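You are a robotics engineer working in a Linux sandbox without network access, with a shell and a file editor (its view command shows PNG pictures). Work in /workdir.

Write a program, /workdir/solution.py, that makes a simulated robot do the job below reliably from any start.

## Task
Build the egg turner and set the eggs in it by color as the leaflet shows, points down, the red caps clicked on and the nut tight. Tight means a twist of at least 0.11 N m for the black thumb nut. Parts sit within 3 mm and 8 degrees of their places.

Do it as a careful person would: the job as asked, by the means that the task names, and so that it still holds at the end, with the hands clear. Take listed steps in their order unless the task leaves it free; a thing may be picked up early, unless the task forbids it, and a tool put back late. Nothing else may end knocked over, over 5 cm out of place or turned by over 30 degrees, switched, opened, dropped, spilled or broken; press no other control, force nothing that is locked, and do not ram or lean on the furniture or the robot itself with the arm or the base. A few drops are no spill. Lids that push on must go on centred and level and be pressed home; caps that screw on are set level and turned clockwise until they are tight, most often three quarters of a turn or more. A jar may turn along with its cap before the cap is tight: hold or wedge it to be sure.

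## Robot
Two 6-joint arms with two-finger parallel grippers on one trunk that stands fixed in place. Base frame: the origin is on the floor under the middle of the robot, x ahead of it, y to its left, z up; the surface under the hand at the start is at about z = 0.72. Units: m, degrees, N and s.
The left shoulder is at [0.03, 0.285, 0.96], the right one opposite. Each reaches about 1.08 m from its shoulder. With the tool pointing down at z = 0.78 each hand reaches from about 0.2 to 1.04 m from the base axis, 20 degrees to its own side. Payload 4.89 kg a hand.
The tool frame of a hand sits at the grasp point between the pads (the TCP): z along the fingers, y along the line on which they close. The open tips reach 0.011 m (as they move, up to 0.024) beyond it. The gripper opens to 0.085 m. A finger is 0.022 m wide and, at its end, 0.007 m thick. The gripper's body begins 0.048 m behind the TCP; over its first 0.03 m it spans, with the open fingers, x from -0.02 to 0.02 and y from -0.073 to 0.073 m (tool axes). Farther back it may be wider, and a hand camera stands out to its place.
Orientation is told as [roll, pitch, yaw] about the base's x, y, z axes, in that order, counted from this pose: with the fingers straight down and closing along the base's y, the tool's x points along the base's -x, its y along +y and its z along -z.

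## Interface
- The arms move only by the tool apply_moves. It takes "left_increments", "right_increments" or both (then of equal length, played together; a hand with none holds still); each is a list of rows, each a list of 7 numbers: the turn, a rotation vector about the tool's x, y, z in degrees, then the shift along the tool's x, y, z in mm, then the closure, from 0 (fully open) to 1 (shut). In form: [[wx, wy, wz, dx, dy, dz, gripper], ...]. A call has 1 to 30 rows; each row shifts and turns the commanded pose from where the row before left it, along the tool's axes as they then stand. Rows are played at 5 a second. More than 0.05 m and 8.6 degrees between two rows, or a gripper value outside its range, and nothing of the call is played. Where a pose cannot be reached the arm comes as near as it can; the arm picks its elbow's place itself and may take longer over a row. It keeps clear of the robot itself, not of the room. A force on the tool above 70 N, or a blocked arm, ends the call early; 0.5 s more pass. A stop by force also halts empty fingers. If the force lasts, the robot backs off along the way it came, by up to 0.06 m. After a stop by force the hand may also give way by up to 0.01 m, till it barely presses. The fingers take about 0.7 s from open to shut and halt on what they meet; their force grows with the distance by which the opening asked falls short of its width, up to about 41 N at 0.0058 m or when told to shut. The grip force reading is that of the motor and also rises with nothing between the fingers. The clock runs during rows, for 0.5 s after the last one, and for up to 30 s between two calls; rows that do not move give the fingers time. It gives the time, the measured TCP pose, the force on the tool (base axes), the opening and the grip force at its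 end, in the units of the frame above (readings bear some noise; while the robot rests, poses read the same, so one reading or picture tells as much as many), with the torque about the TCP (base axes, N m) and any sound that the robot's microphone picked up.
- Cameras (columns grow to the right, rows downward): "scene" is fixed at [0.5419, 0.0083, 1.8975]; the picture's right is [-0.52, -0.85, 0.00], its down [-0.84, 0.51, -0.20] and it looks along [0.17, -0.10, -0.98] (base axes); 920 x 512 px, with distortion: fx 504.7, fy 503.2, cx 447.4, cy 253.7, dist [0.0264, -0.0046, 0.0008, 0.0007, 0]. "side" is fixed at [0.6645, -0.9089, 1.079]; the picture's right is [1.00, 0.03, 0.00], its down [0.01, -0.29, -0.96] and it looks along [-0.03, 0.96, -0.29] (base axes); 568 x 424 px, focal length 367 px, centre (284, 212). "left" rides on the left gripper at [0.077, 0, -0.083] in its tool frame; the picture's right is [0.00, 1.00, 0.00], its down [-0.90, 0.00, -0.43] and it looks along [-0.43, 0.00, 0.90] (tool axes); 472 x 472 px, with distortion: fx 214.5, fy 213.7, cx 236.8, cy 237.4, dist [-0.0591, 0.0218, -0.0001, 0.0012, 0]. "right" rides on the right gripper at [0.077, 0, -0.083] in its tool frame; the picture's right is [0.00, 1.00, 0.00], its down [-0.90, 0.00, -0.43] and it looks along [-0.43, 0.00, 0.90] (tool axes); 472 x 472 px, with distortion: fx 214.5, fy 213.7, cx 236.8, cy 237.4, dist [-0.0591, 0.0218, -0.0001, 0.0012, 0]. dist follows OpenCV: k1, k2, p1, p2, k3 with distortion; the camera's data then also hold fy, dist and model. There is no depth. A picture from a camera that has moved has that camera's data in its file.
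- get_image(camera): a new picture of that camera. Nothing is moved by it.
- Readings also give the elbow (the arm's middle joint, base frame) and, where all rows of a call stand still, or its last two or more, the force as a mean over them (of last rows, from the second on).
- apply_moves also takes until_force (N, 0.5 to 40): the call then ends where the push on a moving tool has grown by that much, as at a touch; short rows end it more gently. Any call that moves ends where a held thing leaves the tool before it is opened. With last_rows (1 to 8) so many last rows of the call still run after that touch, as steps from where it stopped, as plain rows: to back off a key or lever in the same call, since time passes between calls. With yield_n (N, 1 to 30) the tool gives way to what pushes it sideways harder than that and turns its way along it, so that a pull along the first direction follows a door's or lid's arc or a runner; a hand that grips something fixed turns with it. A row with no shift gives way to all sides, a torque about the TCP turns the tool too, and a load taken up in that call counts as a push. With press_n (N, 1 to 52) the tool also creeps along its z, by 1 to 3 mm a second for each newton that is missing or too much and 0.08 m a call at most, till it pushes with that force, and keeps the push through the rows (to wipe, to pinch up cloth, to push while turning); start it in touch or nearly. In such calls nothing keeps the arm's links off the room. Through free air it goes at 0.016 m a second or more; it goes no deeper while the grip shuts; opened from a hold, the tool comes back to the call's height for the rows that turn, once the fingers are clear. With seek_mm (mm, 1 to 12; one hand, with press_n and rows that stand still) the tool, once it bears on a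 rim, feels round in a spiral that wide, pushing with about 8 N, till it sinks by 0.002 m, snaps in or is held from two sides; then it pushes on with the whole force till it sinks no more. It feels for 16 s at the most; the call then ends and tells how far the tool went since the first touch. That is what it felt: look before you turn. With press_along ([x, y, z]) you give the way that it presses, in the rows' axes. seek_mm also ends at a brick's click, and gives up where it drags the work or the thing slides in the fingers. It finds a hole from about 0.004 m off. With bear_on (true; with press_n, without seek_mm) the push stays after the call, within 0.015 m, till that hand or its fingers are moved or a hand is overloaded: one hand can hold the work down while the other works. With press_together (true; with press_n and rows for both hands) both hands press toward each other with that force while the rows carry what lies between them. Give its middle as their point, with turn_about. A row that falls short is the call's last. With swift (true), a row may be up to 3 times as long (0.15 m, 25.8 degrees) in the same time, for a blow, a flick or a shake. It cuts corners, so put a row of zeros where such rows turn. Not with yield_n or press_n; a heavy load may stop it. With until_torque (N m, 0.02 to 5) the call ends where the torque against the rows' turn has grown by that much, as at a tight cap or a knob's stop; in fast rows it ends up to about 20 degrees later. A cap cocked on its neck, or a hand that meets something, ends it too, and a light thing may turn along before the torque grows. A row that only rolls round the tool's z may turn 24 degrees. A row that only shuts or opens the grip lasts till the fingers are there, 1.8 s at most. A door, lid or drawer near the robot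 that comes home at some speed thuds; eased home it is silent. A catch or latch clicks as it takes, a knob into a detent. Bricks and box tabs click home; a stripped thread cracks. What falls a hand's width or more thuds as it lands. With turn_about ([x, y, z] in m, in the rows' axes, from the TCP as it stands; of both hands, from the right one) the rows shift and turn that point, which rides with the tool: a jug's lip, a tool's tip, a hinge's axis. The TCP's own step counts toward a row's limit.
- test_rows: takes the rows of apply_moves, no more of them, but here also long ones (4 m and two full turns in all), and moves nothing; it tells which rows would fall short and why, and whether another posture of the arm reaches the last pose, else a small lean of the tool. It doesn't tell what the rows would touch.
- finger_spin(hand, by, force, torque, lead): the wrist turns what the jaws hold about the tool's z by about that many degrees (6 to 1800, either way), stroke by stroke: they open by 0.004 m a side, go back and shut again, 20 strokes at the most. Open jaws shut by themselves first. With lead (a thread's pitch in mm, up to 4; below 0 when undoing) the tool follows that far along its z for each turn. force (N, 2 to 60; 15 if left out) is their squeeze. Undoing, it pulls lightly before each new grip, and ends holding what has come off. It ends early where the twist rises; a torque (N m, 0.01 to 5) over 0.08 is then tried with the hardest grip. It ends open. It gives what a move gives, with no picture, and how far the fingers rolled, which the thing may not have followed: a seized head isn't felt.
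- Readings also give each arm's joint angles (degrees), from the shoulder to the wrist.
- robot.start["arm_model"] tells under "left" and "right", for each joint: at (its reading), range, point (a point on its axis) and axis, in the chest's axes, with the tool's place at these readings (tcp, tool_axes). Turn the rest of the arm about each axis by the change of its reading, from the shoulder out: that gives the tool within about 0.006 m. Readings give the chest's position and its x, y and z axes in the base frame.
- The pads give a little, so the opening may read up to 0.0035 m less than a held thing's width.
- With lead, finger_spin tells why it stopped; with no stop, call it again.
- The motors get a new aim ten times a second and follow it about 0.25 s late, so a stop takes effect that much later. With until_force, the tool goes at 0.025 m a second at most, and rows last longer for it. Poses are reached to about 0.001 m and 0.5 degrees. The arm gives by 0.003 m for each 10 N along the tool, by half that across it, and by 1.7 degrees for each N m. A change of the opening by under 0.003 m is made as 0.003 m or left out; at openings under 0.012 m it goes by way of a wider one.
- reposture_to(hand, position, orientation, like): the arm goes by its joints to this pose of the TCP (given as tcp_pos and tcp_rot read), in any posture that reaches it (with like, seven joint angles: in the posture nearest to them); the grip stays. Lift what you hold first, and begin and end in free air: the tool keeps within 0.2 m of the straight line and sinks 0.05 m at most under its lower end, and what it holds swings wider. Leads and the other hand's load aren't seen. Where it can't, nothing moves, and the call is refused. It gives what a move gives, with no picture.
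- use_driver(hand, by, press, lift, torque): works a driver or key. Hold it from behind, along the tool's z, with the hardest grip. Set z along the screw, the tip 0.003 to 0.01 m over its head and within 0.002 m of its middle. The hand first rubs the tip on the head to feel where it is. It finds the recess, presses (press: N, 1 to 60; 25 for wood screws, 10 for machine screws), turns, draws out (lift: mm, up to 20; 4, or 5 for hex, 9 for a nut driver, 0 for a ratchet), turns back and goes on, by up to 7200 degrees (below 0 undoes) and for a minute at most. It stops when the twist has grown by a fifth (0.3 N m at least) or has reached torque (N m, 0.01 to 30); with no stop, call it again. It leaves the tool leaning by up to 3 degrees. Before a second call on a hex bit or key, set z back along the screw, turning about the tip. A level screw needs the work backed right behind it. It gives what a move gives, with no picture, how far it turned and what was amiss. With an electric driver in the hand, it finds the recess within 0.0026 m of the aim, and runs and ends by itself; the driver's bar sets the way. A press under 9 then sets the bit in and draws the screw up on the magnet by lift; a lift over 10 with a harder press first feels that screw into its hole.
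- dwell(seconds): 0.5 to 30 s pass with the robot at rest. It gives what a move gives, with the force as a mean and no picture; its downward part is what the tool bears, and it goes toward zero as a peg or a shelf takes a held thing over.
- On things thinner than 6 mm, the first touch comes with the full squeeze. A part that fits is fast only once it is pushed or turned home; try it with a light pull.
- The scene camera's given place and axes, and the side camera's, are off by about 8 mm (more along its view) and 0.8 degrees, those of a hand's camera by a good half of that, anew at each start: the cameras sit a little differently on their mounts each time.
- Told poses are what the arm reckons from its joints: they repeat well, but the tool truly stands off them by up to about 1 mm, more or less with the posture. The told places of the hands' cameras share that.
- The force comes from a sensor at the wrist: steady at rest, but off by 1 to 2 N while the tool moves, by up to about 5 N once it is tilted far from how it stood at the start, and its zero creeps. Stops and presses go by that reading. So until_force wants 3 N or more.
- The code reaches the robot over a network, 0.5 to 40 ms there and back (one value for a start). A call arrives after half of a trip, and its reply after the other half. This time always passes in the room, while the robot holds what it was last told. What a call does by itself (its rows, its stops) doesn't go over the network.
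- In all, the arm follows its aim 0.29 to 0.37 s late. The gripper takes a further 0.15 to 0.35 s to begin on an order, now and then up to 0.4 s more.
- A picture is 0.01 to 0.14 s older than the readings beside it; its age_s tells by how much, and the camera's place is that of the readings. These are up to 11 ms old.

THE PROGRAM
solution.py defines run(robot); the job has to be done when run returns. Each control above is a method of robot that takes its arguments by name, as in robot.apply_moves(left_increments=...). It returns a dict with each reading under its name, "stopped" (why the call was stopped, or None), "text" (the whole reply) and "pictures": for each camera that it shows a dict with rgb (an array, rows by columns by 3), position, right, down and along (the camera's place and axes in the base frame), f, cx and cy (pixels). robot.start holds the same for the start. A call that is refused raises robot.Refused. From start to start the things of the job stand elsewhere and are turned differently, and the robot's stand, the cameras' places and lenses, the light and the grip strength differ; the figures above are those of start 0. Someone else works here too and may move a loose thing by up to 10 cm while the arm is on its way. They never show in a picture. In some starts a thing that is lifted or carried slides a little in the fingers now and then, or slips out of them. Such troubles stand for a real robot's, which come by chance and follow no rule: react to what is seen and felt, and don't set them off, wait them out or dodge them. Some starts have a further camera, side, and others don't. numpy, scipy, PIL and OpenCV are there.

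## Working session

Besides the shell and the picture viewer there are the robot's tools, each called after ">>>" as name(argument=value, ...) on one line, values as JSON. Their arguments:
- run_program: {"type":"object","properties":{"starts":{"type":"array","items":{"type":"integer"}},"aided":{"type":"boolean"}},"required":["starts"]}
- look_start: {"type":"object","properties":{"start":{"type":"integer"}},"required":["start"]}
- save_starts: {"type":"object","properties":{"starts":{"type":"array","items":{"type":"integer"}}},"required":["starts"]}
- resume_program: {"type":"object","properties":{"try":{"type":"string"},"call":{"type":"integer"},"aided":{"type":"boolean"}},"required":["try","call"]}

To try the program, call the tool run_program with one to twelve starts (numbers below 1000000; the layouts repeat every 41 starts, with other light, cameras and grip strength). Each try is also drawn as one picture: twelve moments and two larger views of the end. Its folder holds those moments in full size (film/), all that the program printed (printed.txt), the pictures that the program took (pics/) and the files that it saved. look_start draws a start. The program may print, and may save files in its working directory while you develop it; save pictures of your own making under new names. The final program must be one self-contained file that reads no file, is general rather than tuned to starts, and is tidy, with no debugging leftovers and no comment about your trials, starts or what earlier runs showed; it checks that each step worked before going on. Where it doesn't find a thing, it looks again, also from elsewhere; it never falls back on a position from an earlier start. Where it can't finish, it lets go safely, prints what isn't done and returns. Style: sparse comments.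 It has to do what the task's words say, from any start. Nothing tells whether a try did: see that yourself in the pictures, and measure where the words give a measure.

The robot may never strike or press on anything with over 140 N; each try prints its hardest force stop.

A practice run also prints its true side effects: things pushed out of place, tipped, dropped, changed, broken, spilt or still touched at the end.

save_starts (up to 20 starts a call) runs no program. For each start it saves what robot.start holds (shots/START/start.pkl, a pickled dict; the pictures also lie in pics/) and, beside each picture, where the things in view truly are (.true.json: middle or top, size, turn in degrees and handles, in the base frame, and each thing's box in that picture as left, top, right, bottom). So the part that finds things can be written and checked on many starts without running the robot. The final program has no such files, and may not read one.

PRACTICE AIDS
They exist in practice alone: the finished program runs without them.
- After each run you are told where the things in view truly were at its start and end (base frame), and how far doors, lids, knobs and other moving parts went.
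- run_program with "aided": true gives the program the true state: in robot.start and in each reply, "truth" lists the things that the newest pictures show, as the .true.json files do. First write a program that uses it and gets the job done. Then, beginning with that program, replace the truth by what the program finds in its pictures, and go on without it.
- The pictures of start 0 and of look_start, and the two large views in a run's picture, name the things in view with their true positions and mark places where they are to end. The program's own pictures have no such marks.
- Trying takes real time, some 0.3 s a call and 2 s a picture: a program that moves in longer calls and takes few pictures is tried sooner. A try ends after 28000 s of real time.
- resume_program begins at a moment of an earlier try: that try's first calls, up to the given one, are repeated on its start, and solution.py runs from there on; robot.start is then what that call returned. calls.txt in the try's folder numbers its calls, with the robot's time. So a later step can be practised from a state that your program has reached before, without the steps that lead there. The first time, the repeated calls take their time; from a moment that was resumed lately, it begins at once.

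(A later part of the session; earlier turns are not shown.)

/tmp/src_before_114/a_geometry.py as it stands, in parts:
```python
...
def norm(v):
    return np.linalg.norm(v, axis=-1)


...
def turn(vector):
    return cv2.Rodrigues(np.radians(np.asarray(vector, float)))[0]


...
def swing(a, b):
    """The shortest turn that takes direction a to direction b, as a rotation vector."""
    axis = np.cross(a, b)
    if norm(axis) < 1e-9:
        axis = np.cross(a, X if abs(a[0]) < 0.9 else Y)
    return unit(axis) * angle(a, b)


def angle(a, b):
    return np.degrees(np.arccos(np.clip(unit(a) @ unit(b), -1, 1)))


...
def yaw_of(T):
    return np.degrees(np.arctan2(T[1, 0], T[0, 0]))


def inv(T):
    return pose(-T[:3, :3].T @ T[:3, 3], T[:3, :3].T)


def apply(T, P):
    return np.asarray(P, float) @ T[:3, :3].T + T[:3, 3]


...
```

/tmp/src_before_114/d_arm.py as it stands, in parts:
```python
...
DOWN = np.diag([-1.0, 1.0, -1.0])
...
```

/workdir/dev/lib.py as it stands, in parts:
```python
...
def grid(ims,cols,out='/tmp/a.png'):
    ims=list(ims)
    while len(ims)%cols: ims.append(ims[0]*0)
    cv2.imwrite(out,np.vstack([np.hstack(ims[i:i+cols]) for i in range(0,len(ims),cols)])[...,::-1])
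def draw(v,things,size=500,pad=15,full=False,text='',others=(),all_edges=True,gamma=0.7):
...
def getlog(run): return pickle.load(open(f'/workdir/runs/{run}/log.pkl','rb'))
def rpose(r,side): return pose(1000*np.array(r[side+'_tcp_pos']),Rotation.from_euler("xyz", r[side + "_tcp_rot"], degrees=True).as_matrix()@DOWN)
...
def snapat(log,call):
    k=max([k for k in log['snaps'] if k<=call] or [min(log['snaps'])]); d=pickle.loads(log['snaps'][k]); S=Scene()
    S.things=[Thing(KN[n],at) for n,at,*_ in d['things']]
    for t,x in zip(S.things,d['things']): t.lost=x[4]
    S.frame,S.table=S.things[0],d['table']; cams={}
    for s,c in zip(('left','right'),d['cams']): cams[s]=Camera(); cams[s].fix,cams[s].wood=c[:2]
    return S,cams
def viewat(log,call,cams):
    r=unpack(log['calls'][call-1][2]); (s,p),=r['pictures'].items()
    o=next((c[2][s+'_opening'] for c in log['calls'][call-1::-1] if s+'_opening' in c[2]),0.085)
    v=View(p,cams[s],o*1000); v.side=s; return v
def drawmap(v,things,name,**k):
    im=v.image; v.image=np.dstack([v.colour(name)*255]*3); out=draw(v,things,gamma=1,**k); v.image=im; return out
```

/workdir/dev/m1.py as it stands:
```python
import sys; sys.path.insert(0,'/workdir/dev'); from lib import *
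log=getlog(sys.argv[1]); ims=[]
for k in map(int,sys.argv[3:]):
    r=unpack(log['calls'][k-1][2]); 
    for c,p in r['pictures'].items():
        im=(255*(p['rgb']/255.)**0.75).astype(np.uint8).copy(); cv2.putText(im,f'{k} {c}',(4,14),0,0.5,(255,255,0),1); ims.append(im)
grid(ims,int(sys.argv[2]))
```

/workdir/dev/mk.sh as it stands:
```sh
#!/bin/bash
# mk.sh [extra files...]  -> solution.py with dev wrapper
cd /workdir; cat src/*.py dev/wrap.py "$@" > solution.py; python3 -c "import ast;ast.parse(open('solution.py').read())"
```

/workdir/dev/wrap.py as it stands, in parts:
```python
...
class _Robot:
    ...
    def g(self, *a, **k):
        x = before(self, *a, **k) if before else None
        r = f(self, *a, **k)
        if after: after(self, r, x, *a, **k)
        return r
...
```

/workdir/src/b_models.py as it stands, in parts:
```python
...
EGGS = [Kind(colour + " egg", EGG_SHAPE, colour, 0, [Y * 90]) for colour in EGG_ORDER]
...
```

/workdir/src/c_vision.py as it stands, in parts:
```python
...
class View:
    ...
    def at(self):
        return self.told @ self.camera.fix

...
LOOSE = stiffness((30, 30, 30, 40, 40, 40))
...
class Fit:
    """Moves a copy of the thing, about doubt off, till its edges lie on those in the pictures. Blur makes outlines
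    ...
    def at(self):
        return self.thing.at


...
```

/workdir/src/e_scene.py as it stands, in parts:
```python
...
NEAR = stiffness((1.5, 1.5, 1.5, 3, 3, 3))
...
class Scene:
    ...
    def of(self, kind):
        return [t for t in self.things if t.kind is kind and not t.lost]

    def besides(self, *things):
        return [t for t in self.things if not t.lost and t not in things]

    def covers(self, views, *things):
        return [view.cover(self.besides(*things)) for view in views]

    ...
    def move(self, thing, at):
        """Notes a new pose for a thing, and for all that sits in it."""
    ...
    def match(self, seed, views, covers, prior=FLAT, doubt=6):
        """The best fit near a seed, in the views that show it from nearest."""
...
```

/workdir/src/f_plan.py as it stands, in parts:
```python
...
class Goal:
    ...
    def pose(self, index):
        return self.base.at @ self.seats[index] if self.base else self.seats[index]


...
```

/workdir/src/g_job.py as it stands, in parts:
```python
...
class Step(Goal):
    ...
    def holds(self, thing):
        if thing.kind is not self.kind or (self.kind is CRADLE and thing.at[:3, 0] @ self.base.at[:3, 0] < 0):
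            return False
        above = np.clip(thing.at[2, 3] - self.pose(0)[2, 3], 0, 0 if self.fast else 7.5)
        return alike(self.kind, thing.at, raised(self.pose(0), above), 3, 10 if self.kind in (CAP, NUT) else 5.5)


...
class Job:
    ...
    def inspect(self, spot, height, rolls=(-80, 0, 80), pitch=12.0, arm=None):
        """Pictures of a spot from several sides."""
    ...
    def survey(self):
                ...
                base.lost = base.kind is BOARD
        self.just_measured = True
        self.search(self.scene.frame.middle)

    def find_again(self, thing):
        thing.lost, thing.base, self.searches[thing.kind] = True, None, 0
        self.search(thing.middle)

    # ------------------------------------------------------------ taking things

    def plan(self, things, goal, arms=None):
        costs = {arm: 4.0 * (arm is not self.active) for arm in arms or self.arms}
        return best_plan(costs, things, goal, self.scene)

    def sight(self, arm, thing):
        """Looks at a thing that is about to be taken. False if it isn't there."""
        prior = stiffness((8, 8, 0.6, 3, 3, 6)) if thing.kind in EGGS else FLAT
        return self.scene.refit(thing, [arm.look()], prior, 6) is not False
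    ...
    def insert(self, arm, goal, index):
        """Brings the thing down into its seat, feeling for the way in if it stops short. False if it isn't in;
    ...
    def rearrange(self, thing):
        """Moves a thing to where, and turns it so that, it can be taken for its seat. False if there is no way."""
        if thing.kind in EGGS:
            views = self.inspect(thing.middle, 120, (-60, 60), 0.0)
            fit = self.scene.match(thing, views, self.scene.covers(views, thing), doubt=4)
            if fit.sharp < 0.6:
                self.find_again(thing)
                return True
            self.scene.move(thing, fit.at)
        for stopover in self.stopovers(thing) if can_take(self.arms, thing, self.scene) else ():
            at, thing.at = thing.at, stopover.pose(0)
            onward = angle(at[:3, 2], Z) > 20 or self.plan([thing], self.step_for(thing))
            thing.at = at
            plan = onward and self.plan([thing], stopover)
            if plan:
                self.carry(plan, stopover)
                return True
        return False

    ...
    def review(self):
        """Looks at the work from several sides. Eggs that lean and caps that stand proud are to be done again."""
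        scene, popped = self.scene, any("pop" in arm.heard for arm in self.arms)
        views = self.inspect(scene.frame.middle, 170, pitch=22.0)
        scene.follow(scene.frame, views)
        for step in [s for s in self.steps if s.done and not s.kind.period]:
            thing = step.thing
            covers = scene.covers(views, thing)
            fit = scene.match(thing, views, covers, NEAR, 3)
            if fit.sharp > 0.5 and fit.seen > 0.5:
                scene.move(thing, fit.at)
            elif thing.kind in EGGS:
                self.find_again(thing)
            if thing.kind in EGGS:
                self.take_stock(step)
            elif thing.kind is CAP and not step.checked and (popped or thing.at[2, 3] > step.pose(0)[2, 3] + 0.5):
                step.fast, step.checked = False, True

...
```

```bash
cd /workdir; grep -n "REVIEW" -A22 runs/020_start174/trace.txt | cut -c1-170 | tail -60; grep "back brown" -A22 runs/020_start174/trace.txt | head -40 | cut -c1-170
```

```text
269-[325 812.1]    link bar True link bar [75.32 -0.81 65.98] lean [-0.18 -0.16] yaw 90.1
270-[325 812.1]    cap 1 True cap [ 74.91 -34.53  73.98] lean [1.05 0.35]
271-[325 812.1]    cap 2 True cap [74.42 35.71 73.92] lean [0.99 1.06]
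272-[325 812.1]    cap 3 True cap [ 74.86 104.62  73.73] lean [0.11 0.22]
273-[325 812.1]    thumb nut True thumb nut [  74.51 -104.37   73.43] lean [0.7  1.86]
274-[325 812.1]    back brown egg False None
275-[325 812.1]    front brown egg True brown egg [-35.89 104.34  41.39] lean [-3.18 -1.26]
276-[325 812.1]    back blue egg True blue egg [37.28 35.46 43.09] lean [ 0.2  -1.94]
277-[325 812.1]    front blue egg True blue egg [-36.67  35.37  43.2 ] lean [-2.07 -1.07]
278-[325 812.1]    back white egg True white egg [ 37.28 -34.84  43.3 ] lean [ 0.6  -1.24]
279-[325 812.1]    front white egg True white egg [-36.47 -35.04  43.41] lean [-1.28 -0.84]
280-[325 812.1] === ATTEMPT back brown egg
281-[327 817.3]    fit brown egg score 0.45 sharp 0.55 seen 1.00 moved [ 2.22  0.42 -0.02] [0.21 0.17 0.08]
282-[327 817.3]  pick right cost 3.4 at [726.51 203.07 776.26] lean 11 roll 114 thing lean 9
283-[328 817.3]    apply_moves {'until_force': 5} z 776.1 F [-0.4, 0.0, 0.1] open 0.0592 
284-[329 821.9]    fit brown egg score 0.43 sharp 0.62 seen 0.83 moved [ 0.02 -0.34 -0.39] [0.93 0.46 0.51]
285-[332 824.5]  SLID [-2.74 -0.03  2.26] [-0.01 -3.5  -0.  ]
286-[332 824.5]  gripped 42.2 force 4.0
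--
294:[339 833.3] === REVIEW
295-[345 843.9]    cradle 1 True cradle [ -0.05 -35.12  19.99] lean [-0.05  0.1 ] yaw -0.1
296-[345 843.9]    cradle 2 True cradle [ 0.17 35.23 20.07] lean [0.   0.14] yaw 0.0
297-[345 843.9]    cradle 3 True cradle [  0.4  105.38  20.02] lean [0.14 0.19] yaw -0.3
298-[345 843.9]    motor True motor [  75.25 -105.98    7.93] lean [1.25 0.17] yaw -90.2
299-[345 843.9]    link bar True link bar [75.32 -0.81 65.98] lean [-0.18 -0.16] yaw 90.1
300-[345 843.9]    cap 1 True cap [ 74.62 -34.24  73.72] lean [1.42 1.1 ]
301-[345 843.9]    cap 2 True cap [74.12 35.76 73.72] lean [1.55 2.15]
302-[345 843.9]    cap 3 True cap [ 74.98 105.31  73.55] lean [-0.5   0.98]
303-[345 843.9]    thumb nut True thumb nut [  74.3  -104.31   73.16] lean [1.57 2.76]
304-[345 843.9]    back brown egg False None
305-[345 843.9]    front brown egg True brown egg [-35.97 104.3   41.81] lean [-2.23  0.67]
306-[345 843.9]    back blue egg True blue egg [37.2  35.53 42.98] lean [ 1.13 -0.99]
307-[345 843.9]    front blue egg True blue egg [-36.75  35.43  42.99] lean [-1.69 -0.4 ]
308-[345 843.9]    back white egg True white egg [ 37.21 -34.79  43.09] lean [ 0.21 -1.73]
309-[345 843.9]    front white egg True white egg [-36.6  -35.05  43.16] lean [-1.37 -1.05]
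310-[345 843.9] === ATTEMPT back brown egg
311-[345 843.9] == REARRANGE brown egg [730.63 203.39 763.14] lean 26
312-[351 857.0]    fit brown egg score 0.57 sharp 0.66 seen 0.81 moved [ 0.19 -0.72 -0.15] [0.47 0.52 0.07]
313-[351 857.0]  pick right cost 1.6 at [727.81 202.96 775.35] lean 4 roll 114 thing lean 3
314-[352 857.0]    apply_moves {'until_force': 5} z 775.1 F [-0.2, 0.2, -0.2] open 0.0592 
315-[353 861.5]    fit brown egg score 0.59 sharp 0.77 seen 0.58 moved [ 1.02  0.74 -0.16] [0.78 0.09 0.07]
316-[356 864.0]  gripped 42.2 force 4.1
--
341:[385 932.7] === REVIEW
342-[391 943.2]    cradle 1 True cradle [ -0.05 -35.12  19.99] lean [-0.05  0.1 ] yaw -0.1
343-[391 943.2]    cradle 2 True cradle [ 0.17 35.23 20.07] lean [0.   0.14] yaw 0.0
344-[391 943.2]    cradle 3 True cradle [  0.4  105.38  20.02] lean [0.14 0.19] yaw -0.3
345-[391 943.2]    motor True motor [  75.25 -105.98    7.93] lean [1.25 0.17] yaw -90.2
346-[391 943.2]    link bar True link bar [75.32 -0.81 65.98] lean [-0.18 -0.16] yaw 90.1
347-[391 943.2]    cap 1 True cap [ 74.41 -34.33  73.69] lean [1.51 1.59]
348-[391 943.2]    cap 2 True cap [74.08 35.82 73.63] lean [1.43 2.92]
349-[391 943.2]    cap 3 True cap [ 74.5  104.76  73.57] lean [0.28 0.79]
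350-[391 943.2]    thumb nut True thumb nut [  74.22 -104.23   73.27] lean [1.77 3.12]
351-[391 943.2]    back brown egg False None
352-[391 943.2]    front brown egg True brown egg [-36.46 104.35  41.33] lean [-2.36  0.44]
353-[391 943.2]    back blue egg True blue egg [37.1  35.43 42.94] lean [ 0.68 -0.91]
354-[391 943.2]    front blue egg True blue egg [-36.69  35.27  43.01] lean [-2.56 -0.7 ]
355-[391 943.2]    back white egg True white egg [ 37.12 -34.81  43.17] lean [ 0.73 -1.42]
356-[391 943.2]    front white egg True white egg [-36.51 -34.99  43.18] lean [-1.2  -1.17]
357-[392 950.0] END cpu 175
[228 572.4] === ATTEMPT back brown egg
[230 576.1]    fit brown egg score 0.60 sharp 0.76 seen 1.00 moved [-0.69  0.32 -0.28] [ 0.08 -2.58 -0.15]
[230 576.1]  pick right cost 0.7 at [ 562.69 -306.86  762.27] lean 1 roll -13 thing lean 2
[231 576.1]    apply_moves {'until_force': 5} z 761.8 F [0.4, 0.3, 0.5] open 0.0592 
[232 580.1]    fit brown egg score 0.62 sharp 0.66 seen 1.00 moved [-0.09  0.09 -0.75] [ 0.54 -2.27  0.16]
[235 582.5]  gripped 42.2 force 4.5
[239 616.5]  SLID [-1.02 -0.01  1.31] [ 0.   -5.12  0.  ]
[239 616.5]    fit frame score 0.49 sharp 0.73 seen 0.15 moved [-0.73 -0.2  -0.03] [-0.   -0.   -0.09]
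[239 616.5]  lined up False brown egg [ 36.25 106.    59.83] lean [2.59 4.28]
[241 618.8]    fit frame score 0.73 sharp 0.89 seen 0.27 moved [-0.28 -0.02 -0.02] [ 0.   -0.   -0.04]
[242 620.1]  lined up True brown egg [ 36.34 105.46  60.56] lean [ 0.14 -0.03]
[243 620.1]    apply_moves {'until_force': 5} z 777.0 F [-0.1, -0.2, -0.4] open 0.0422 
[243 622.7]  lowered to -1.0 brown egg [ 36.83 104.77  41.56] lean [ 0.14 -0.03]
[243 622.7]  inserted True brown egg [ 36.83 104.77  41.56] lean [ 0.14 -0.03]
[246 625.1]    fit brown egg score 0.61 sharp 0.65 seen 0.83 moved [ 0.68  0.23 -0.04] [-0.02  0.04  0.  ]
[246 625.1]  put brown egg [ 37.68 105.23  42.56] lean [-0.02  0.04]
[246 625.1] === ATTEMPT front brown egg
[248 629.4]    fit brown egg score 0.85 sharp 0.86 seen 1.00 moved [-0.89 -0.01 -0.29] [2.04 1.44 0.53]
[248 629.4]  pick right cost 0.7 at [ 793.99 -243.48  761.03] lean 2 roll 102 thing lean 2
[249 629.4]    apply_moves {'until_force': 5} z 761.2 F [0.1, 0.4, 0.0] open 0.0592 
[250 633.5]    fit brown egg score 0.74 sharp 0.78 seen 1.00 moved [-0.01  0.51 -0.52] [1.2  0.68 0.18]
[253 635.9]  gripped 42.8 force 5.5
[256 666.0]    fit frame score 0.68 sharp 0.82 seen 0.18 moved [ 0.88  0.43 -0.17] [-0.   -0.    0.27]
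--
[325 812.1]    back brown egg False None
[325 812.1]    front brown egg True brown egg [-35.89 104.34  41.39] lean [-3.18 -1.26]
[325 812.1]    back blue egg True blue egg [37.28 35.46 43.09] lean [ 0.2  -1.94]
[325 812.1]    front blue egg True blue egg [-36.67  35.37  43.2 ] lean [-2.07 -1.07]
[325 812.1]    back white egg True white egg [ 37.28 -34.84  43.3 ] lean [ 0.6  -1.24]
[325 812.1]    front white egg True white egg [-36.47 -35.04  43.41] lean [-1.28 -0.84]
[325 812.1] === ATTEMPT back brown egg
[327 817.3]    fit brown egg score 0.45 sharp 0.55 seen 1.00 moved [ 2.22  0.42 -0.02] [0.21 0.17 0.08]
[327 817.3]  pick right cost 3.4 at [726.51 203.07 776.26] lean 11 roll 114 thing lean 9
[328 817.3]    apply_moves {'until_force': 5} z 776.1 F [-0.4, 0.0, 0.1] open 0.0592 
[329 821.9]    fit brown egg score 0.43 sharp 0.62 seen 0.83 moved [ 0.02 -0.34 -0.39] [0.93 0.46 0.51]
[332 824.5]  SLID [-2.74 -0.03  2.26] [-0.01 -3.5  -0.  ]
[332 824.5]  gripped 42.2 force 4.0
[334 826.8]    fit frame score 0.81 sharp 0.90 seen 0.25 moved [-0.45 -0.25 -0.05] [ 0.   -0.    0.07]
[335 828.2]  lined up True brown egg [ 37.64 105.5   60.3 ] lean [-0.15  0.07]
[336 828.2]    apply_moves {'until_force': 5} z 776.7 F [0.3, 1.1, 0.6] open 0.0422 
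```

```bash
cd /workdir; sed -n '258,268p;286,294p;316,341p' runs/020_start174/trace.txt | cut -c1-150; cat > /tmp/t.py <<'E'
import sys; sys.path.insert(0,'/workdir/dev'); from lib import *
log=getlog('020_start174'); ims=[]
for c0,calls in ((319,(321,323,325)),(385,(387,389,391))):
    S,cams=snapat(log,c0); V=[viewat(log,c,cams) for c in calls]
    egg=min(S.of(EGGS[2]),key=lambda t:norm(t.middle-apply(S.frame.at,(37,105,43))))
    cov=S.covers(V,egg); f=S.match(egg,V,cov,NEAR,3); print(f.score,f.sharp,f.cost,f.thing.lean,(inv(S.frame.at)@f.at)[:3,3])
    f0=Fit(egg,V,LOOSE,7,cov); print('first',f0.score,f0.sharp,f0.cost,f0.thing.lean,(inv(S.frame.at)@f0.at)[:3,3])
    f0=Fit(egg,V,LOOSE,2,cov); print('near',f0.score,f0.sharp,f0.cost,f0.thing.lean,(inv(S.frame.at)@f0.at)[:3,3])
    ims+=[draw(v,[f.thing],300,others=S.things) for v in V]+[drawmap(v,[f.thing],'brown',size=300,others=S.things) for v in V]
grid(ims,6)
E
python3 /tmp/t.py
```

```text
[315 795.9]  lined up True white egg [-36.91 -35.28  60.03] lean [-0.23  0.21]
[316 795.9]    apply_moves {'until_force': 5} z 775.5 F [-0.4, 0.1, 2.5] open 0.0422 
[316 798.6]  lowered to -0.4 white egg [-36.61 -35.2   42.23] lean [-0.32  0.18]
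[316 798.6]  inserted True white egg [-36.61 -35.2   42.23] lean [-0.32  0.18]
[319 801.0]    fit white egg score 0.54 sharp 0.92 seen 1.00 moved [ 0.53 -0.25  0.03] [-0.1  0.   0. ]
[319 801.0]  put white egg [-36.47 -35.25  42.62] lean [-0.1  0. ]
[319 801.0] === REVIEW
[325 812.1]    cradle 1 True cradle [ -0.05 -35.12  19.99] lean [-0.05  0.1 ] yaw -0.1
[325 812.1]    cradle 2 True cradle [ 0.17 35.23 20.07] lean [0.   0.14] yaw 0.0
[325 812.1]    cradle 3 True cradle [  0.4  105.38  20.02] lean [0.14 0.19] yaw -0.3
[325 812.1]    motor True motor [  75.25 -105.98    7.93] lean [1.25 0.17] yaw -90.2
[332 824.5]  gripped 42.2 force 4.0
[334 826.8]    fit frame score 0.81 sharp 0.90 seen 0.25 moved [-0.45 -0.25 -0.05] [ 0.   -0.    0.07]
[335 828.2]  lined up True brown egg [ 37.64 105.5   60.3 ] lean [-0.15  0.07]
[336 828.2]    apply_moves {'until_force': 5} z 776.7 F [0.3, 1.1, 0.6] open 0.0422 
[336 830.8]  lowered to -1.1 brown egg [ 37.33 105.11  41.5 ] lean [-0.15  0.07]
[336 830.8]  inserted True brown egg [ 37.33 105.11  41.5 ] lean [-0.15  0.07]
[339 833.3]    fit brown egg score 0.53 sharp 0.66 seen 0.79 moved [ 1.68 -0.58 -0.12] [ 0.06  0.18 -0.  ]
[339 833.3]  put brown egg [ 38.68 104.41  42.48] lean [0.06 0.18]
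[339 833.3] === REVIEW
[356 864.0]  gripped 42.2 force 4.1
[360 884.1]    fit egg board score 0.53 sharp 0.69 seen 0.51 moved [ 0.16 -1.48 -0.1 ] [-0.   -0.    0.06]
[362 885.5]  SLID [-0.53 -0.02 -0.1 ] [-0.01 -7.05 -0.  ]
[362 885.5]    fit egg board score 0.54 sharp 0.72 seen 0.52 moved [ 0.18  0.05 -0.06] [-0.   -0.    0.11]
[362 885.5]  lined up False brown egg [ -60.77 -219.75   53.17] lean [6.34 3.49]
[364 887.5]    fit egg board score 0.53 sharp 0.64 seen 0.59 moved [-0.06 -0.2  -0.03] [-0.   -0.    0.12]
[365 888.8]  lined up True brown egg [ -61.74 -220.64   54.01] lean [-0.04 -0.18]
[366 888.8]    apply_moves {'until_force': 5} z 769.9 F [0.7, 0.0, -0.2] open 0.0422 stopped in row 9 (right hand): the force on the tool changed by a
[366 891.2]  lowered to 0.1 brown egg [ -62.03 -220.22   37.11] lean [0.07 0.23]
[366 891.2]  inserted True brown egg [ -62.03 -220.22   37.11] lean [0.07 0.23]
[369 893.7]    fit brown egg score 0.73 sharp 0.74 seen 1.00 moved [-0.25  0.82  0.06] [-0.32  0.03  0.  ]
[369 893.7]  put brown egg [ -62.18 -219.79   37.11] lean [-0.32  0.05]
[369 893.7] === ATTEMPT back brown egg
[371 896.2]    fit brown egg score 0.81 sharp 0.82 seen 1.00 moved [-0.35  0.27  0.16] [-3.02  0.01  0.06]
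[371 896.2]  pick right cost 2.5 at [ 627.65 -119.98  770.26] lean 4 roll 103 thing lean 3
[372 896.2]    apply_moves {'until_force': 5} z 770.5 F [-0.1, 0.4, 0.0] open 0.0592 
[373 900.7]    fit brown egg score 0.75 sharp 0.78 seen 1.00 moved [-0.29  0.01 -0.46] [-1.1   2.4  -0.38]
[376 903.1]  gripped 42.2 force 3.7
[380 926.3]    fit frame score 0.58 sharp 0.77 seen 0.06 moved [-0.3  -0.11 -0.03] [ 0.   -0.    0.09]
[381 927.7]  lined up True brown egg [ 36.61 104.84  60.04] lean [0.14 0.02]
[382 927.7]    apply_moves {'until_force': 5} z 775.2 F [0.8, 0.7, 0.6] open 0.0422 
[382 930.3]  lowered to -0.9 brown egg [ 36.7  104.94  41.74] lean [0.14 0.02]
[382 930.3]  inserted True brown egg [ 36.7  104.94  41.74] lean [0.14 0.02]
[385 932.7]    fit brown egg score 0.55 sharp 0.62 seen 0.79 moved [ 0.62  0.32 -0.02] [-0.07 -0.02  0.  ]
[385 932.7]  put brown egg [ 37.62 105.32  42.58] lean [-0.07 -0.02]
[385 932.7] === REVIEW
0.7053275306112978 0.7674284704801637 0.58180582454892 9.643605677534572 [ 36.8  104.26  43.54]
first 0.6872539508840128 0.7470650993350544 0.5962758145985668 9.297488642322529 [ 36.77 104.2   43.49]
near 0.6994282968118332 0.7607943416406238 0.5931626994592079 9.50766080654553 [ 36.8  104.22  43.54]
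0.6803607457483217 0.7450986074060358 0.640963712461006 8.643786604149144 [ 36.56 104.41  43.12]
first 0.6759541555556143 0.7369542754093276 0.6238276195529419 8.118753590616917 [ 36.49 104.41  43.12]
near 0.6776504702311582 0.7430732793527184 0.6498969326130465 8.80362292468029 [ 36.59 104.42  43.11]
```

View /tmp/a.png

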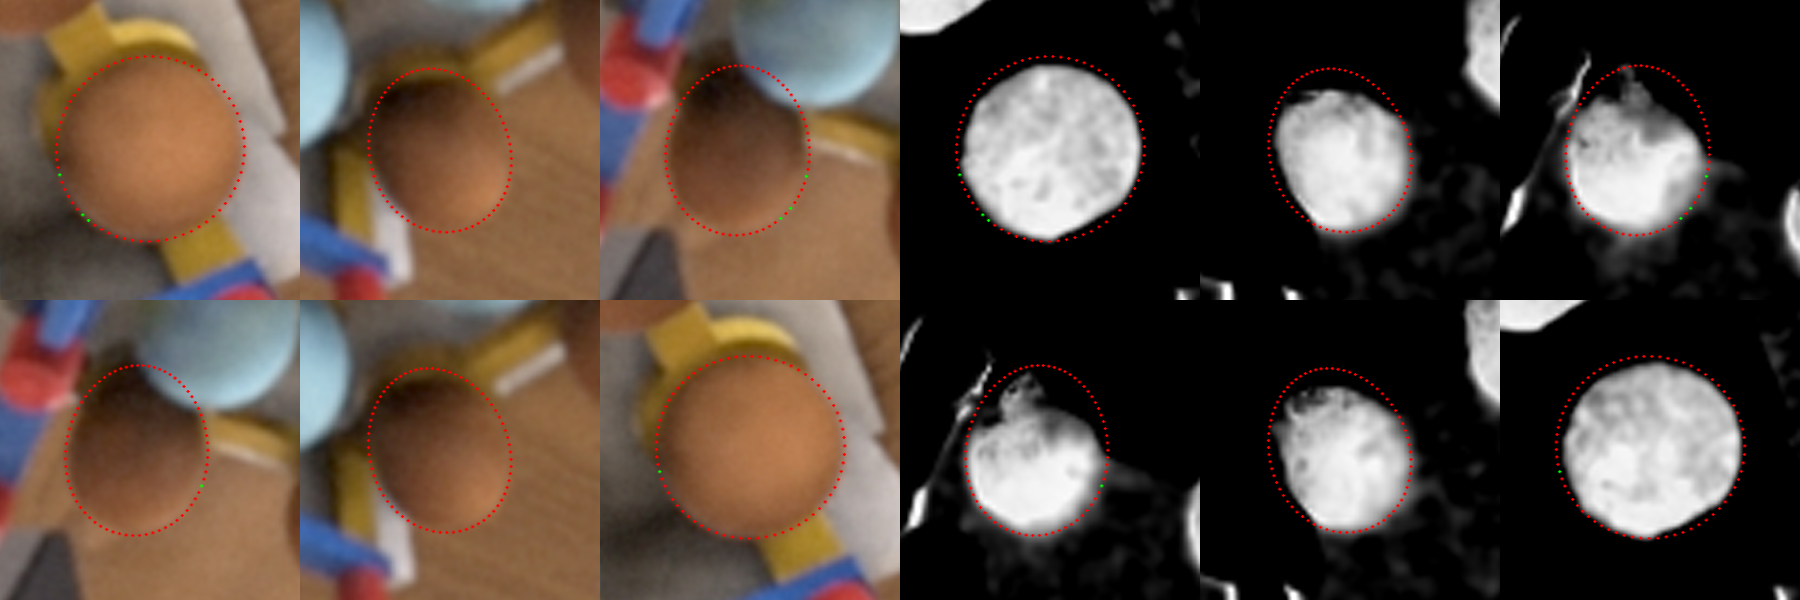

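```bash
cd /workdir; cat > /tmp/res.py <<'E'

RESUME=('020_start174',339)
def _probe(j):
    j.survey()
    for y,x in ((105,37),(105,-37)):
        p=apply(j.scene.frame.at,(x,y,43))
        j.inspect(p,120,(-120,-60,0,60,120),0.0,j.arms[1])
        j.inspect(p,130,(-80,0,80),22.0,j.arms[1])
Job.work=_probe
Job.finish=lambda j:None
E
dev/mk.sh /tmp/res.py
```

```text
(no output)
```

>>> resume_program(try="020_start174", call=339, aided=true)

```text
start 174: the program ran to its end; ended at 878 s after 32 calls; force stops 0; side effects: none; picture: runs/021_start174/film.png
truly, at the start (base frame, m): yellow egg cradle middle [0.616, 0.3, 0.752], turned -94.0 degrees; yellow egg cradle middle [0.628, 0.61, 0.752], turned 81.0 degrees; yellow egg cradle middle [0.586, 0.394, 0.752], turned -86.0 degrees; turner motor middle [0.826, -0.41, 0.758], turned 26.0 degrees; blue link bar middle [0.682, 0.477, 0.731], turned -5.0 degrees; brown setting egg middle [0.795, -0.242, 0.748], turned -77.0 degrees; brown setting egg middle [0.563, -0.306, 0.748], turned 65.0 degrees; blue setting egg middle [0.599, -0.059, 0.742], turned 5.0 degrees; blue setting egg middle [0.703, -0.27, 0.758], turned -90.0 degrees; white setting egg middle [0.789, -0.123, 0.748], turned 154.0 degrees; white setting egg middle [0.662, -0.164, 0.756], turned -144.0 degrees; red pin cap middle [0.843, 0.087, 0.728], turned -46.0 degrees; red pin cap middle [0.871, -0.044, 0.728], turned 124.0 degrees; red pin cap middle [0.867, -0.183, 0.728], turned 177.0 degrees; black thumb nut middle [0.797, -0.326, 0.727], turned -151.0 degrees; six-cup egg board middle [0.665, -0.195, 0.732], turned -90.0 degrees
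truly, at the end (base frame, m): yellow egg cradle middle [0.691, 0.064, 0.772], turned -90.0 degrees; yellow egg cradle middle [0.692, 0.204, 0.772], turned -90.0 degrees; yellow egg cradle middle [0.691, 0.135, 0.772], turned -90.0 degrees; turner motor middle [0.766, -0.005, 0.766], turned 89.0 degrees; blue link bar middle [0.765, 0.099, 0.797], turned -90.0 degrees; brown setting egg middle [0.655, 0.204, 0.763], turned -47.0 degrees; brown setting egg middle [0.729, 0.204, 0.763], turned -130.0 degrees; blue setting egg middle [0.728, 0.135, 0.763], turned -35.0 degrees; blue setting egg middle [0.654, 0.135, 0.763], turned -60.0 degrees; white setting egg middle [0.728, 0.064, 0.763], turned 109.0 degrees; white setting egg middle [0.654, 0.064, 0.763], turned -129.0 degrees; red pin cap middle [0.766, 0.065, 0.802], turned -47.0 degrees; red pin cap middle [0.766, 0.135, 0.802], turned 127.0 degrees; red pin cap middle [0.767, 0.205, 0.802], turned -161.0 degrees; black thumb nut middle [0.766, -0.006, 0.801], turned -125.0 degrees; egg turner frame middle [0.691, 0.099, 0.751], turned -90.0 degrees
```

```bash
cd /workdir; cat > /tmp/t.py <<'E'
import sys; sys.path.insert(0,'/workdir/dev'); from lib import *
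old=getlog('020_start174'); log=getlog('021_start174'); S,cams=snapat(old,339)
for c in log['calls'][::-1]:
    if c[2].get('truth'): print([(t['name'][:5],t['centre'],t['tilt']) for t in c[2]['truth'] if 'egg' in t['name'][-3:]]); break
calls=[k+1 for k,c in enumerate(log['calls']) if c[0]=='get_image']; V=[viewat(log,c,cams) for c in calls]
R=[viewat(old,c,cams) for c in (341,343,345)]
ims=[]
for n,(x,y) in enumerate(((37,105),(-37,105))):
    egg=min(S.of(EGGS[2]),key=lambda t:norm(t.middle-apply(S.frame.at,(x,y,43)))); W=V[8*n:8*n+8]
    for name,vs in (('review',R),('two',[W[1],W[3]]),('three',W[0:5:2]),('five',W[:5]),('pitched',W[5:]),('all',W)):
        cov=S.covers(vs,egg); f=Fit(egg,vs,LOOSE,3,cov); g=S.match(egg,vs,cov,doubt=4)
        print(name,'%.2f %.2f'%(f.score,f.sharp),swing(Z,f.at[:3,2])[:2],f.thing.middle,'| match %.2f'%g.score,swing(Z,g.at[:3,2])[:2])
    ims+=[draw(v,[f.thing],230,others=S.besides(egg)) for v in W]
grid(ims,8)
E
python3 /tmp/t.py
```

```text
[('brown', [0.655, 0.204, 0.763], 3), ('brown', [0.729, 0.204, 0.763], 5), ('blue ', [0.728, 0.135, 0.763], 1), ('blue ', [0.654, 0.135, 0.763], 0), ('white', [0.728, 0.064, 0.763], 1), ('white', [0.654, 0.064, 0.763], 1)]
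review 0.65 0.70 [-2.63 -6.8 ] [728.28 202.83 762.81] | match 0.60 [  3.97 -27.96]
two 0.65 0.75 [-1.6  -4.61] [728.37 203.24 762.45] | match 0.66 [-1.7  -4.45]
three 0.66 0.76 [-2.24 -0.78] [728.25 202.92 761.79] | match 0.65 [-2.34 -0.56]
five 0.66 0.75 [-3.49 -1.75] [728.21 203.08 762.35] | match 0.70 [-1.87 -1.2 ]
pitched 0.57 0.64 [-0.9  1.2] [728.66 202.95 761.31] | match 0.56 [-1.27  0.18]
all 0.63 0.72 [-3.68 -2.59] [728.2  203.13 762.36] | match 0.69 [-1.96 -0.89]
review 0.68 0.74 [-1.75  0.7 ] [654.36 202.89 761.48] | match 0.68 [-2.63  0.64]
two 0.72 0.81 [-1.95 -2.51] [654.25 202.89 762.1 ] | match 0.72 [-2.04 -2.21]
three 0.76 0.83 [-2.04 -2.77] [654.25 202.81 761.91] | match 0.76 [-2.08 -2.72]
five 0.75 0.82 [-2.33 -2.39] [654.25 202.84 762.05] | match 0.76 [-2.29 -2.52]
pitched 0.70 0.75 [-3.86 -3.24] [654.33 202.46 761.93] | match 0.69 [-2.75 -2.28]
all 0.73 0.81 [-2.21 -2.28] [654.23 202.8  762.04] | match 0.76 [-2.33 -2.36]
```

View /tmp/a.png

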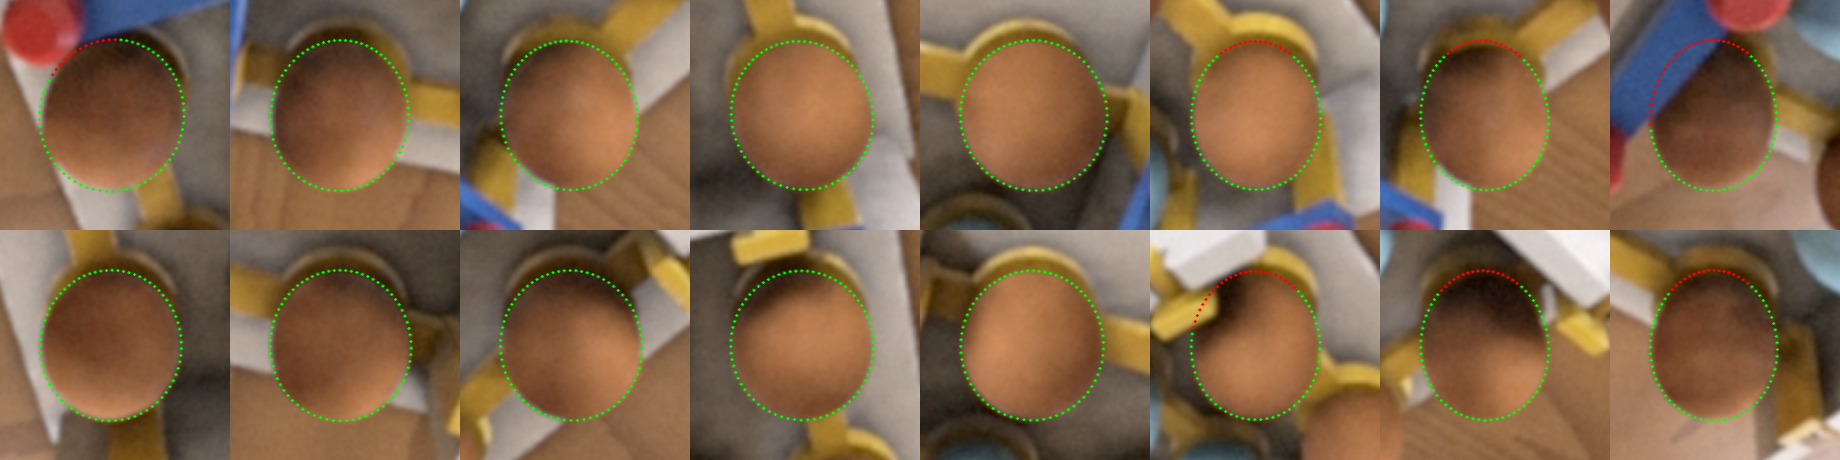

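```bash
cd /workdir; cat > /tmp/e.py <<'E'
import sys; sys.path.insert(0,'/workdir/dev'); from ed import sub
sub('src/g_job.py',('''        if thing.kind in EGGS:
            views = self.inspect(thing.middle, 120, (-60, 60), 0.0)
            fit = self.scene.match(thing, views, self.scene.covers(views, thing), doubt=4)
            if fit.sharp < 0.6:
                self.find_again(thing)
                return True
            self.scene.move(thing, fit.at)
''','''        if thing.kind in EGGS and not self.examine(thing):
            return True
'''),('''    # ------------------------------------------------------------ taking things
''','''    def examine(self, egg):
        """Measures from close by how an egg leans. False if it had to be searched for."""
        views = self.inspect(egg.middle, 120, (-90, -30, 30, 90), 0.0)
        fit = self.scene.match(egg, views, self.scene.covers(views, egg), doubt=4)
        if fit.sharp < 0.6:
            self.find_again(egg)
            return False
        self.scene.move(egg, fit.at)
        return True

    # ------------------------------------------------------------ taking things
'''),('''            covers = scene.covers(views, thing)
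            fit = scene.match(thing, views, covers, NEAR, 3)
            if fit.sharp > 0.5 and fit.seen > 0.5:
                scene.move(thing, fit.at)
            elif thing.kind in EGGS:
                self.find_again(thing)
            if thing.kind in EGGS:
''','''            fit = scene.match(thing, views, scene.covers(views, thing), NEAR, 3)
            if fit.sharp > 0.5 and fit.seen > 0.5 and (thing.kind not in EGGS or step.holds(fit.thing)):
                scene.move(thing, fit.at)
            elif thing.kind in EGGS:
                self.examine(thing)
            if thing.kind in EGGS:
'''))
E
python3 /tmp/e.py; cat runs/020_start177/printed.txt; grep -n "MISHAP\|BEARINGS\|fit frame\|fit egg board" runs/020_start177/trace.txt | cut -c1-130 | awk '{ if ($0 ~ /MISHAP|BEAR/) print; else { if ($7<0.75 || 1) print } }' | sed 's/^[0-9]*://' | awk '!/fit frame/ || $7<0.7 || $9<0.75' | head -50
```

```text
cradle 2: the cradle slipped out
back white egg: the frame seems to have moved
setting down the white egg: the egg board seems to have moved
the egg turner is built and loaded
[37 90.7]    fit egg board score 0.60 sharp 0.69 seen 0.34 moved [-0.18  0.75 -0.02] [-0.    0.   -0.04]
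[74 147.8] !!! MISHAP the cradle slipped out
[311 822.5] !!! MISHAP the frame seems to have moved
[313 831.6]    fit egg board score 0.03 sharp 0.23 seen 0.65 moved [-0.32  0.06  0.  ] [ 0.   -0.    0.01]
[313 831.6] !!! MISHAP the egg board seems to have moved
[331 868.2] == BEARINGS [683.83 131.97] 5.267577768718971
```

```bash
cd /workdir; awk -F'[][ ]' '$2>=285 && $2<=360' runs/020_start177/trace.txt | grep -v "apply_moves.*open [0-9.]* *$" | cut -c1-150 | head -75
```

```text
[287 754.0]    fit blue egg score 0.95 sharp 0.95 seen 1.00 moved [ 0.18  0.2  -0.04] [-0.03 -0.19 -0.  ]
[287 754.0]  put blue egg [37.18 35.2  42.56] lean [-0.03 -0.19]
[287 754.0] === ATTEMPT front blue egg
[289 758.1]    fit blue egg score 0.95 sharp 0.95 seen 1.00 moved [ 0.1  -0.11 -0.11] [-0.39 -0.18 -0.07]
[289 758.1]  pick right cost 0.5 at [ 884.68 -250.48  760.86] lean 0 roll -32 thing lean 1
[291 762.6]    fit blue egg score 0.79 sharp 0.79 seen 1.00 moved [-0.    0.05 -0.68] [-0.32 -0.08  0.49]
[294 766.0]  gripped 42.0 force 8.6
[297 790.6]    fit frame score 0.86 sharp 0.87 seen 0.23 moved [ 0.18  0.48 -0.04] [ 0.    0.   -0.06]
[298 792.0]  lined up True blue egg [-36.79  35.21  60.59] lean [-0.1   0.08]
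[299 794.6]  lowered to -0.3 blue egg [-36.9   35.3   42.29] lean [-0.1   0.08]
[299 794.6]  inserted True blue egg [-36.9   35.3   42.29] lean [-0.1   0.08]
[302 797.2]    fit blue egg score 0.77 sharp 0.94 seen 1.00 moved [0.17 0.26 0.  ] [-0.03  0.13  0.  ]
[302 797.2]  put blue egg [-36.83  35.26  42.6 ] lean [-0.03  0.13]
[302 797.2] === ATTEMPT back white egg
[304 800.3]    fit white egg score 0.95 sharp 0.95 seen 1.00 moved [ 0.39 -1.16 -0.03] [ 0.18 -0.88  0.03]
[304 800.3]  pick right cost 0.3 at [ 702.42 -170.52  770.74] lean 0 roll -25 thing lean 1
[306 804.4]    fit white egg score 0.93 sharp 0.93 seen 0.92 moved [ 0.38  0.3  -0.5 ] [ 0.04  0.28 -0.36]
[309 807.2]  gripped 42.3 force 5.0
[311 822.5]  SLID [-2.06  0.02  4.33] [-0.01 -0.42 -0.  ]
[311 822.5]    fit frame score 0.00 sharp 0.10 seen 0.21 moved [-0.22 -0.14 -0.01] [ 0.   -0.   -0.09]
[311 822.5] !!! MISHAP the frame seems to have moved
[311 822.5] == SET DOWN
[313 831.6]    fit egg board score 0.03 sharp 0.23 seen 0.65 moved [-0.32  0.06  0.  ] [ 0.   -0.    0.01]
[313 831.6] !!! MISHAP the egg board seems to have moved
[314 831.6]    apply_moves {'until_force': 4} z 781.9 F [-0.6, 0.0, -1.0] open 0.042 stopped in row 8 (right hand): the force on the tool changed by a
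[316 836.8]  search [ 627.28 -168.66  763.4 ] ['white egg']
[322 846.4]   add white egg [ 628.74 -163.91  756.11] lean 1 yaw -0
[331 868.2] == BEARINGS [683.83 131.97] 5.267577768718971
[331 868.2] === ATTEMPT back white egg
[333 872.3]    fit white egg score 0.95 sharp 0.95 seen 1.00 moved [ 0.01 -0.26 -0.06] [ 0.47 -0.41  0.04]
[335 874.6]    fit white egg score 0.95 sharp 0.95 seen 1.00 moved [-0.05  0.25 -0.04] [-0.21 -0.08 -0.03]
[335 874.6]  pick right cost 0.5 at [ 628.7  -163.87  769.29] lean 0 roll -12 thing lean 1
[337 878.5]    fit white egg score 0.93 sharp 0.93 seen 1.00 moved [ 0.18 -0.09 -0.53] [0.28 0.09 0.36]
[340 881.1]  gripped 42.8 force 6.0
[343 898.2]    fit frame score 0.89 sharp 0.90 seen 0.21 moved [ 0.24  0.55 -0.11] [ 0.01 -0.    0.15]
[344 899.6]  lined up True white egg [ 36.95 -35.46  60.19] lean [0.07 0.27]
[345 902.2]  lowered to -0.4 white egg [ 37.05 -35.47  42.19] lean [0.07 0.27]
[345 902.2]  inserted True white egg [ 37.05 -35.47  42.19] lean [0.07 0.27]
[348 904.8]    fit white egg score 0.91 sharp 0.95 seen 1.00 moved [ 0.14 -0.49 -0.07] [ 0.02 -0.23  0.  ]
[348 904.8]  put white egg [ 37.09 -35.5   42.53] lean [-0.   -0.23]
[348 904.8] === ATTEMPT front white egg
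[350 907.5]    fit white egg score 0.95 sharp 0.95 seen 1.00 moved [ 0.15 -0.24 -0.14] [ 0.27 -0.82  0.1 ]
[350 907.5]  pick right cost 0.4 at [ 532.01 -123.76  761.03] lean 0 roll -18 thing lean 1
[352 911.5]    fit white egg score 0.93 sharp 0.93 seen 1.00 moved [ 0.25  0.09 -0.55] [0.07 0.2  0.05]
[355 914.0]  gripped 42.3 force 7.6
[358 924.8]    fit frame score 0.79 sharp 0.79 seen 0.29 moved [-0.6  -0.05 -0.09] [ 0.01  0.   -0.2 ]
[359 926.1]  lined up True white egg [-36.28 -34.78  59.84] lean [-0.04  0.16]
[360 928.8]  lowered to -0.9 white egg [-36.69 -34.94  41.74] lean [-0.04  0.16]
[360 928.8]  inserted True white egg [-36.69 -34.94  41.74] lean [-0.04  0.16]
```

```bash
cd /workdir; python3 dev/m1.py 020_start177 4 304 306 309 311 313 318 320 322; cat > /tmp/t.py <<'E'
import sys; sys.path.insert(0,'/workdir/dev'); from lib import *
log=getlog('020_start177'); S,cams=snapat(log,302)
for t in S.things: print(t.kind.name,t.middle,round(yaw_of(t.at)))
for k in range(307,313):
    n,kw,r=log['calls'][k-1]; print(k,n,{a:(len(b) if 'incr' in a else b) for a,b in kw.items()},r.get('right_tcp_pos'),r.get('right_ft_force'),r.get('stopped'),r.get('heard'))
T=rpose(log['calls'][307][2],'right')
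for row in log['calls'][309][1]['right_increments']:
    T=T@pose(row[3:6],turn(row[:3])); print(T[:3,3],round(yaw_of(T[:3,:3]@DOWN)),round(angle(T[:3,2],-Z)))
print(log['calls'][309][1].keys()); print(log['calls'][309][2]['text'])
E
python3 /tmp/t.py
```

```text
frame [685.4   52.32 751.73] 0
leaflet [1008.72   36.24  848.07] -1
egg board [ 664.61 -244.25  730.88] 90
cradle [685.49  87.6  771.55] 0
cradle [684.76 157.08 771.49] 0
cradle [685.08  17.11 771.49] 0
link bar [760.36  52.53 796.5 ] 90
motor [761.06 -53.65 765.48] 90
cap [761.3  157.66 801.42] 75
cap [761.69  87.81 801.42] 75
cap [761.71  17.21 801.36] 75
white egg [ 531.87 -123.5   747.91] 1
white egg [ 702.03 -169.35  757.5 ] 0
blue egg [722.44  87.66 762.08] 0
blue egg [648.43  87.42 762.06] 0
brown egg [648.42 157.11 762.06] 0
brown egg [722.56 157.71 762.1 ] 0
thumb nut [759.92 -52.56 800.29] 0
307 apply_moves {'right_increments': 1} [0.7022, -0.1692, 0.771] [0.0, -0.5, 0.4] None None
308 apply_moves {'right_increments': 2} [0.7022, -0.1692, 0.7745] [0.2, 0.0, -0.2] None None
309 get_image {'camera': 'right'} None None None None
310 apply_moves {'right_increments': 22} [0.722, 0.0186, 0.7934] [-0.3, -0.3, -0.6] None None
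311 get_image {'camera': 'right'} None None None None
312 apply_moves {'right_increments': 29} [0.6243, -0.168, 0.7942] [-0.2, 0.2, -0.7] None None
[ 702.18 -169.2   786.35] -15 0
[ 702.21 -158.21  788.27] -14 0
[ 702.24 -147.21  788.27] -13 0
[ 702.27 -136.22  788.27] -12 0
[ 702.31 -125.23  786.71] -11 0
[ 702.35 -114.24  779.83] -11 0
[ 707.87 -108.75  775.65] -10 0
[ 713.39 -103.27  771.47] -10 0
[713.42 -92.28 771.46] -9 0
[713.46 -81.28 771.46] -8 0
[713.49 -70.29 771.28] -7 0
[713.52 -59.3  771.28] -6 0
[713.55 -48.3  772.28] -5 0
[713.57 -37.31 780.45] -4 0
[713.59 -26.32 789.65] -4 0
[713.61 -15.32 794.05] -3 0
[713.65  -4.33 794.05] -2 0
[713.68   6.66 794.04] -1 0
[713.71  17.66 793.01] -1 0
[722.4   18.08 793.02] 0 1
[722.4   18.08 793.02] 0 1
[722.4   18.08 793.02] 0 1
dict_keys(['right_increments'])
time_s: 822.5
left_tcp_pos: [0.4228, 0.6796, 1.0233]
left_tcp_rot: [0.3, 0.0, 30.0]
left_ft_force: [0.5, 0.5, 0.3]
left_mean force: [0.52, 0.58, 0.19]
left_torque: [-0.1, 0.05, -0.01]
left_opening: 0.0281
left_finger_force: 0.1
left_joint angles: [-52.9, -6.6, 0.0, 113.9, 107.5, 90.3, -22.9]
left_elbow: [0.036, 0.377, 1.3821]
right_tcp_pos: [0.722, 0.0186, 0.7934]
right_tcp_rot: [0.1, 0.5, 0.0]
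right_ft_force: [-0.3, -0.3, -0.6]
right_mean force: [-0.29, -0.05, -0.7]
right_torque: [0.01, -0.03, 0.05]
right_opening: 0.042
right_finger_force: 9.3
right_joint angles: [23.7, 52.5, 0.0, 65.2, 117.3, 89.7, 23.7]
right_elbow: [0.3659, -0.2779, 1.2191]
right joints allow a turn about the tool's z of: [150.0, -190.0]
chest position: [-0.0001, -0.0001, 0.9599]
chest axes: [[1.0, 0.0, 0.0], [0.0, 1.0, 0.0], [0.0, 0.0, 1.0]]
```

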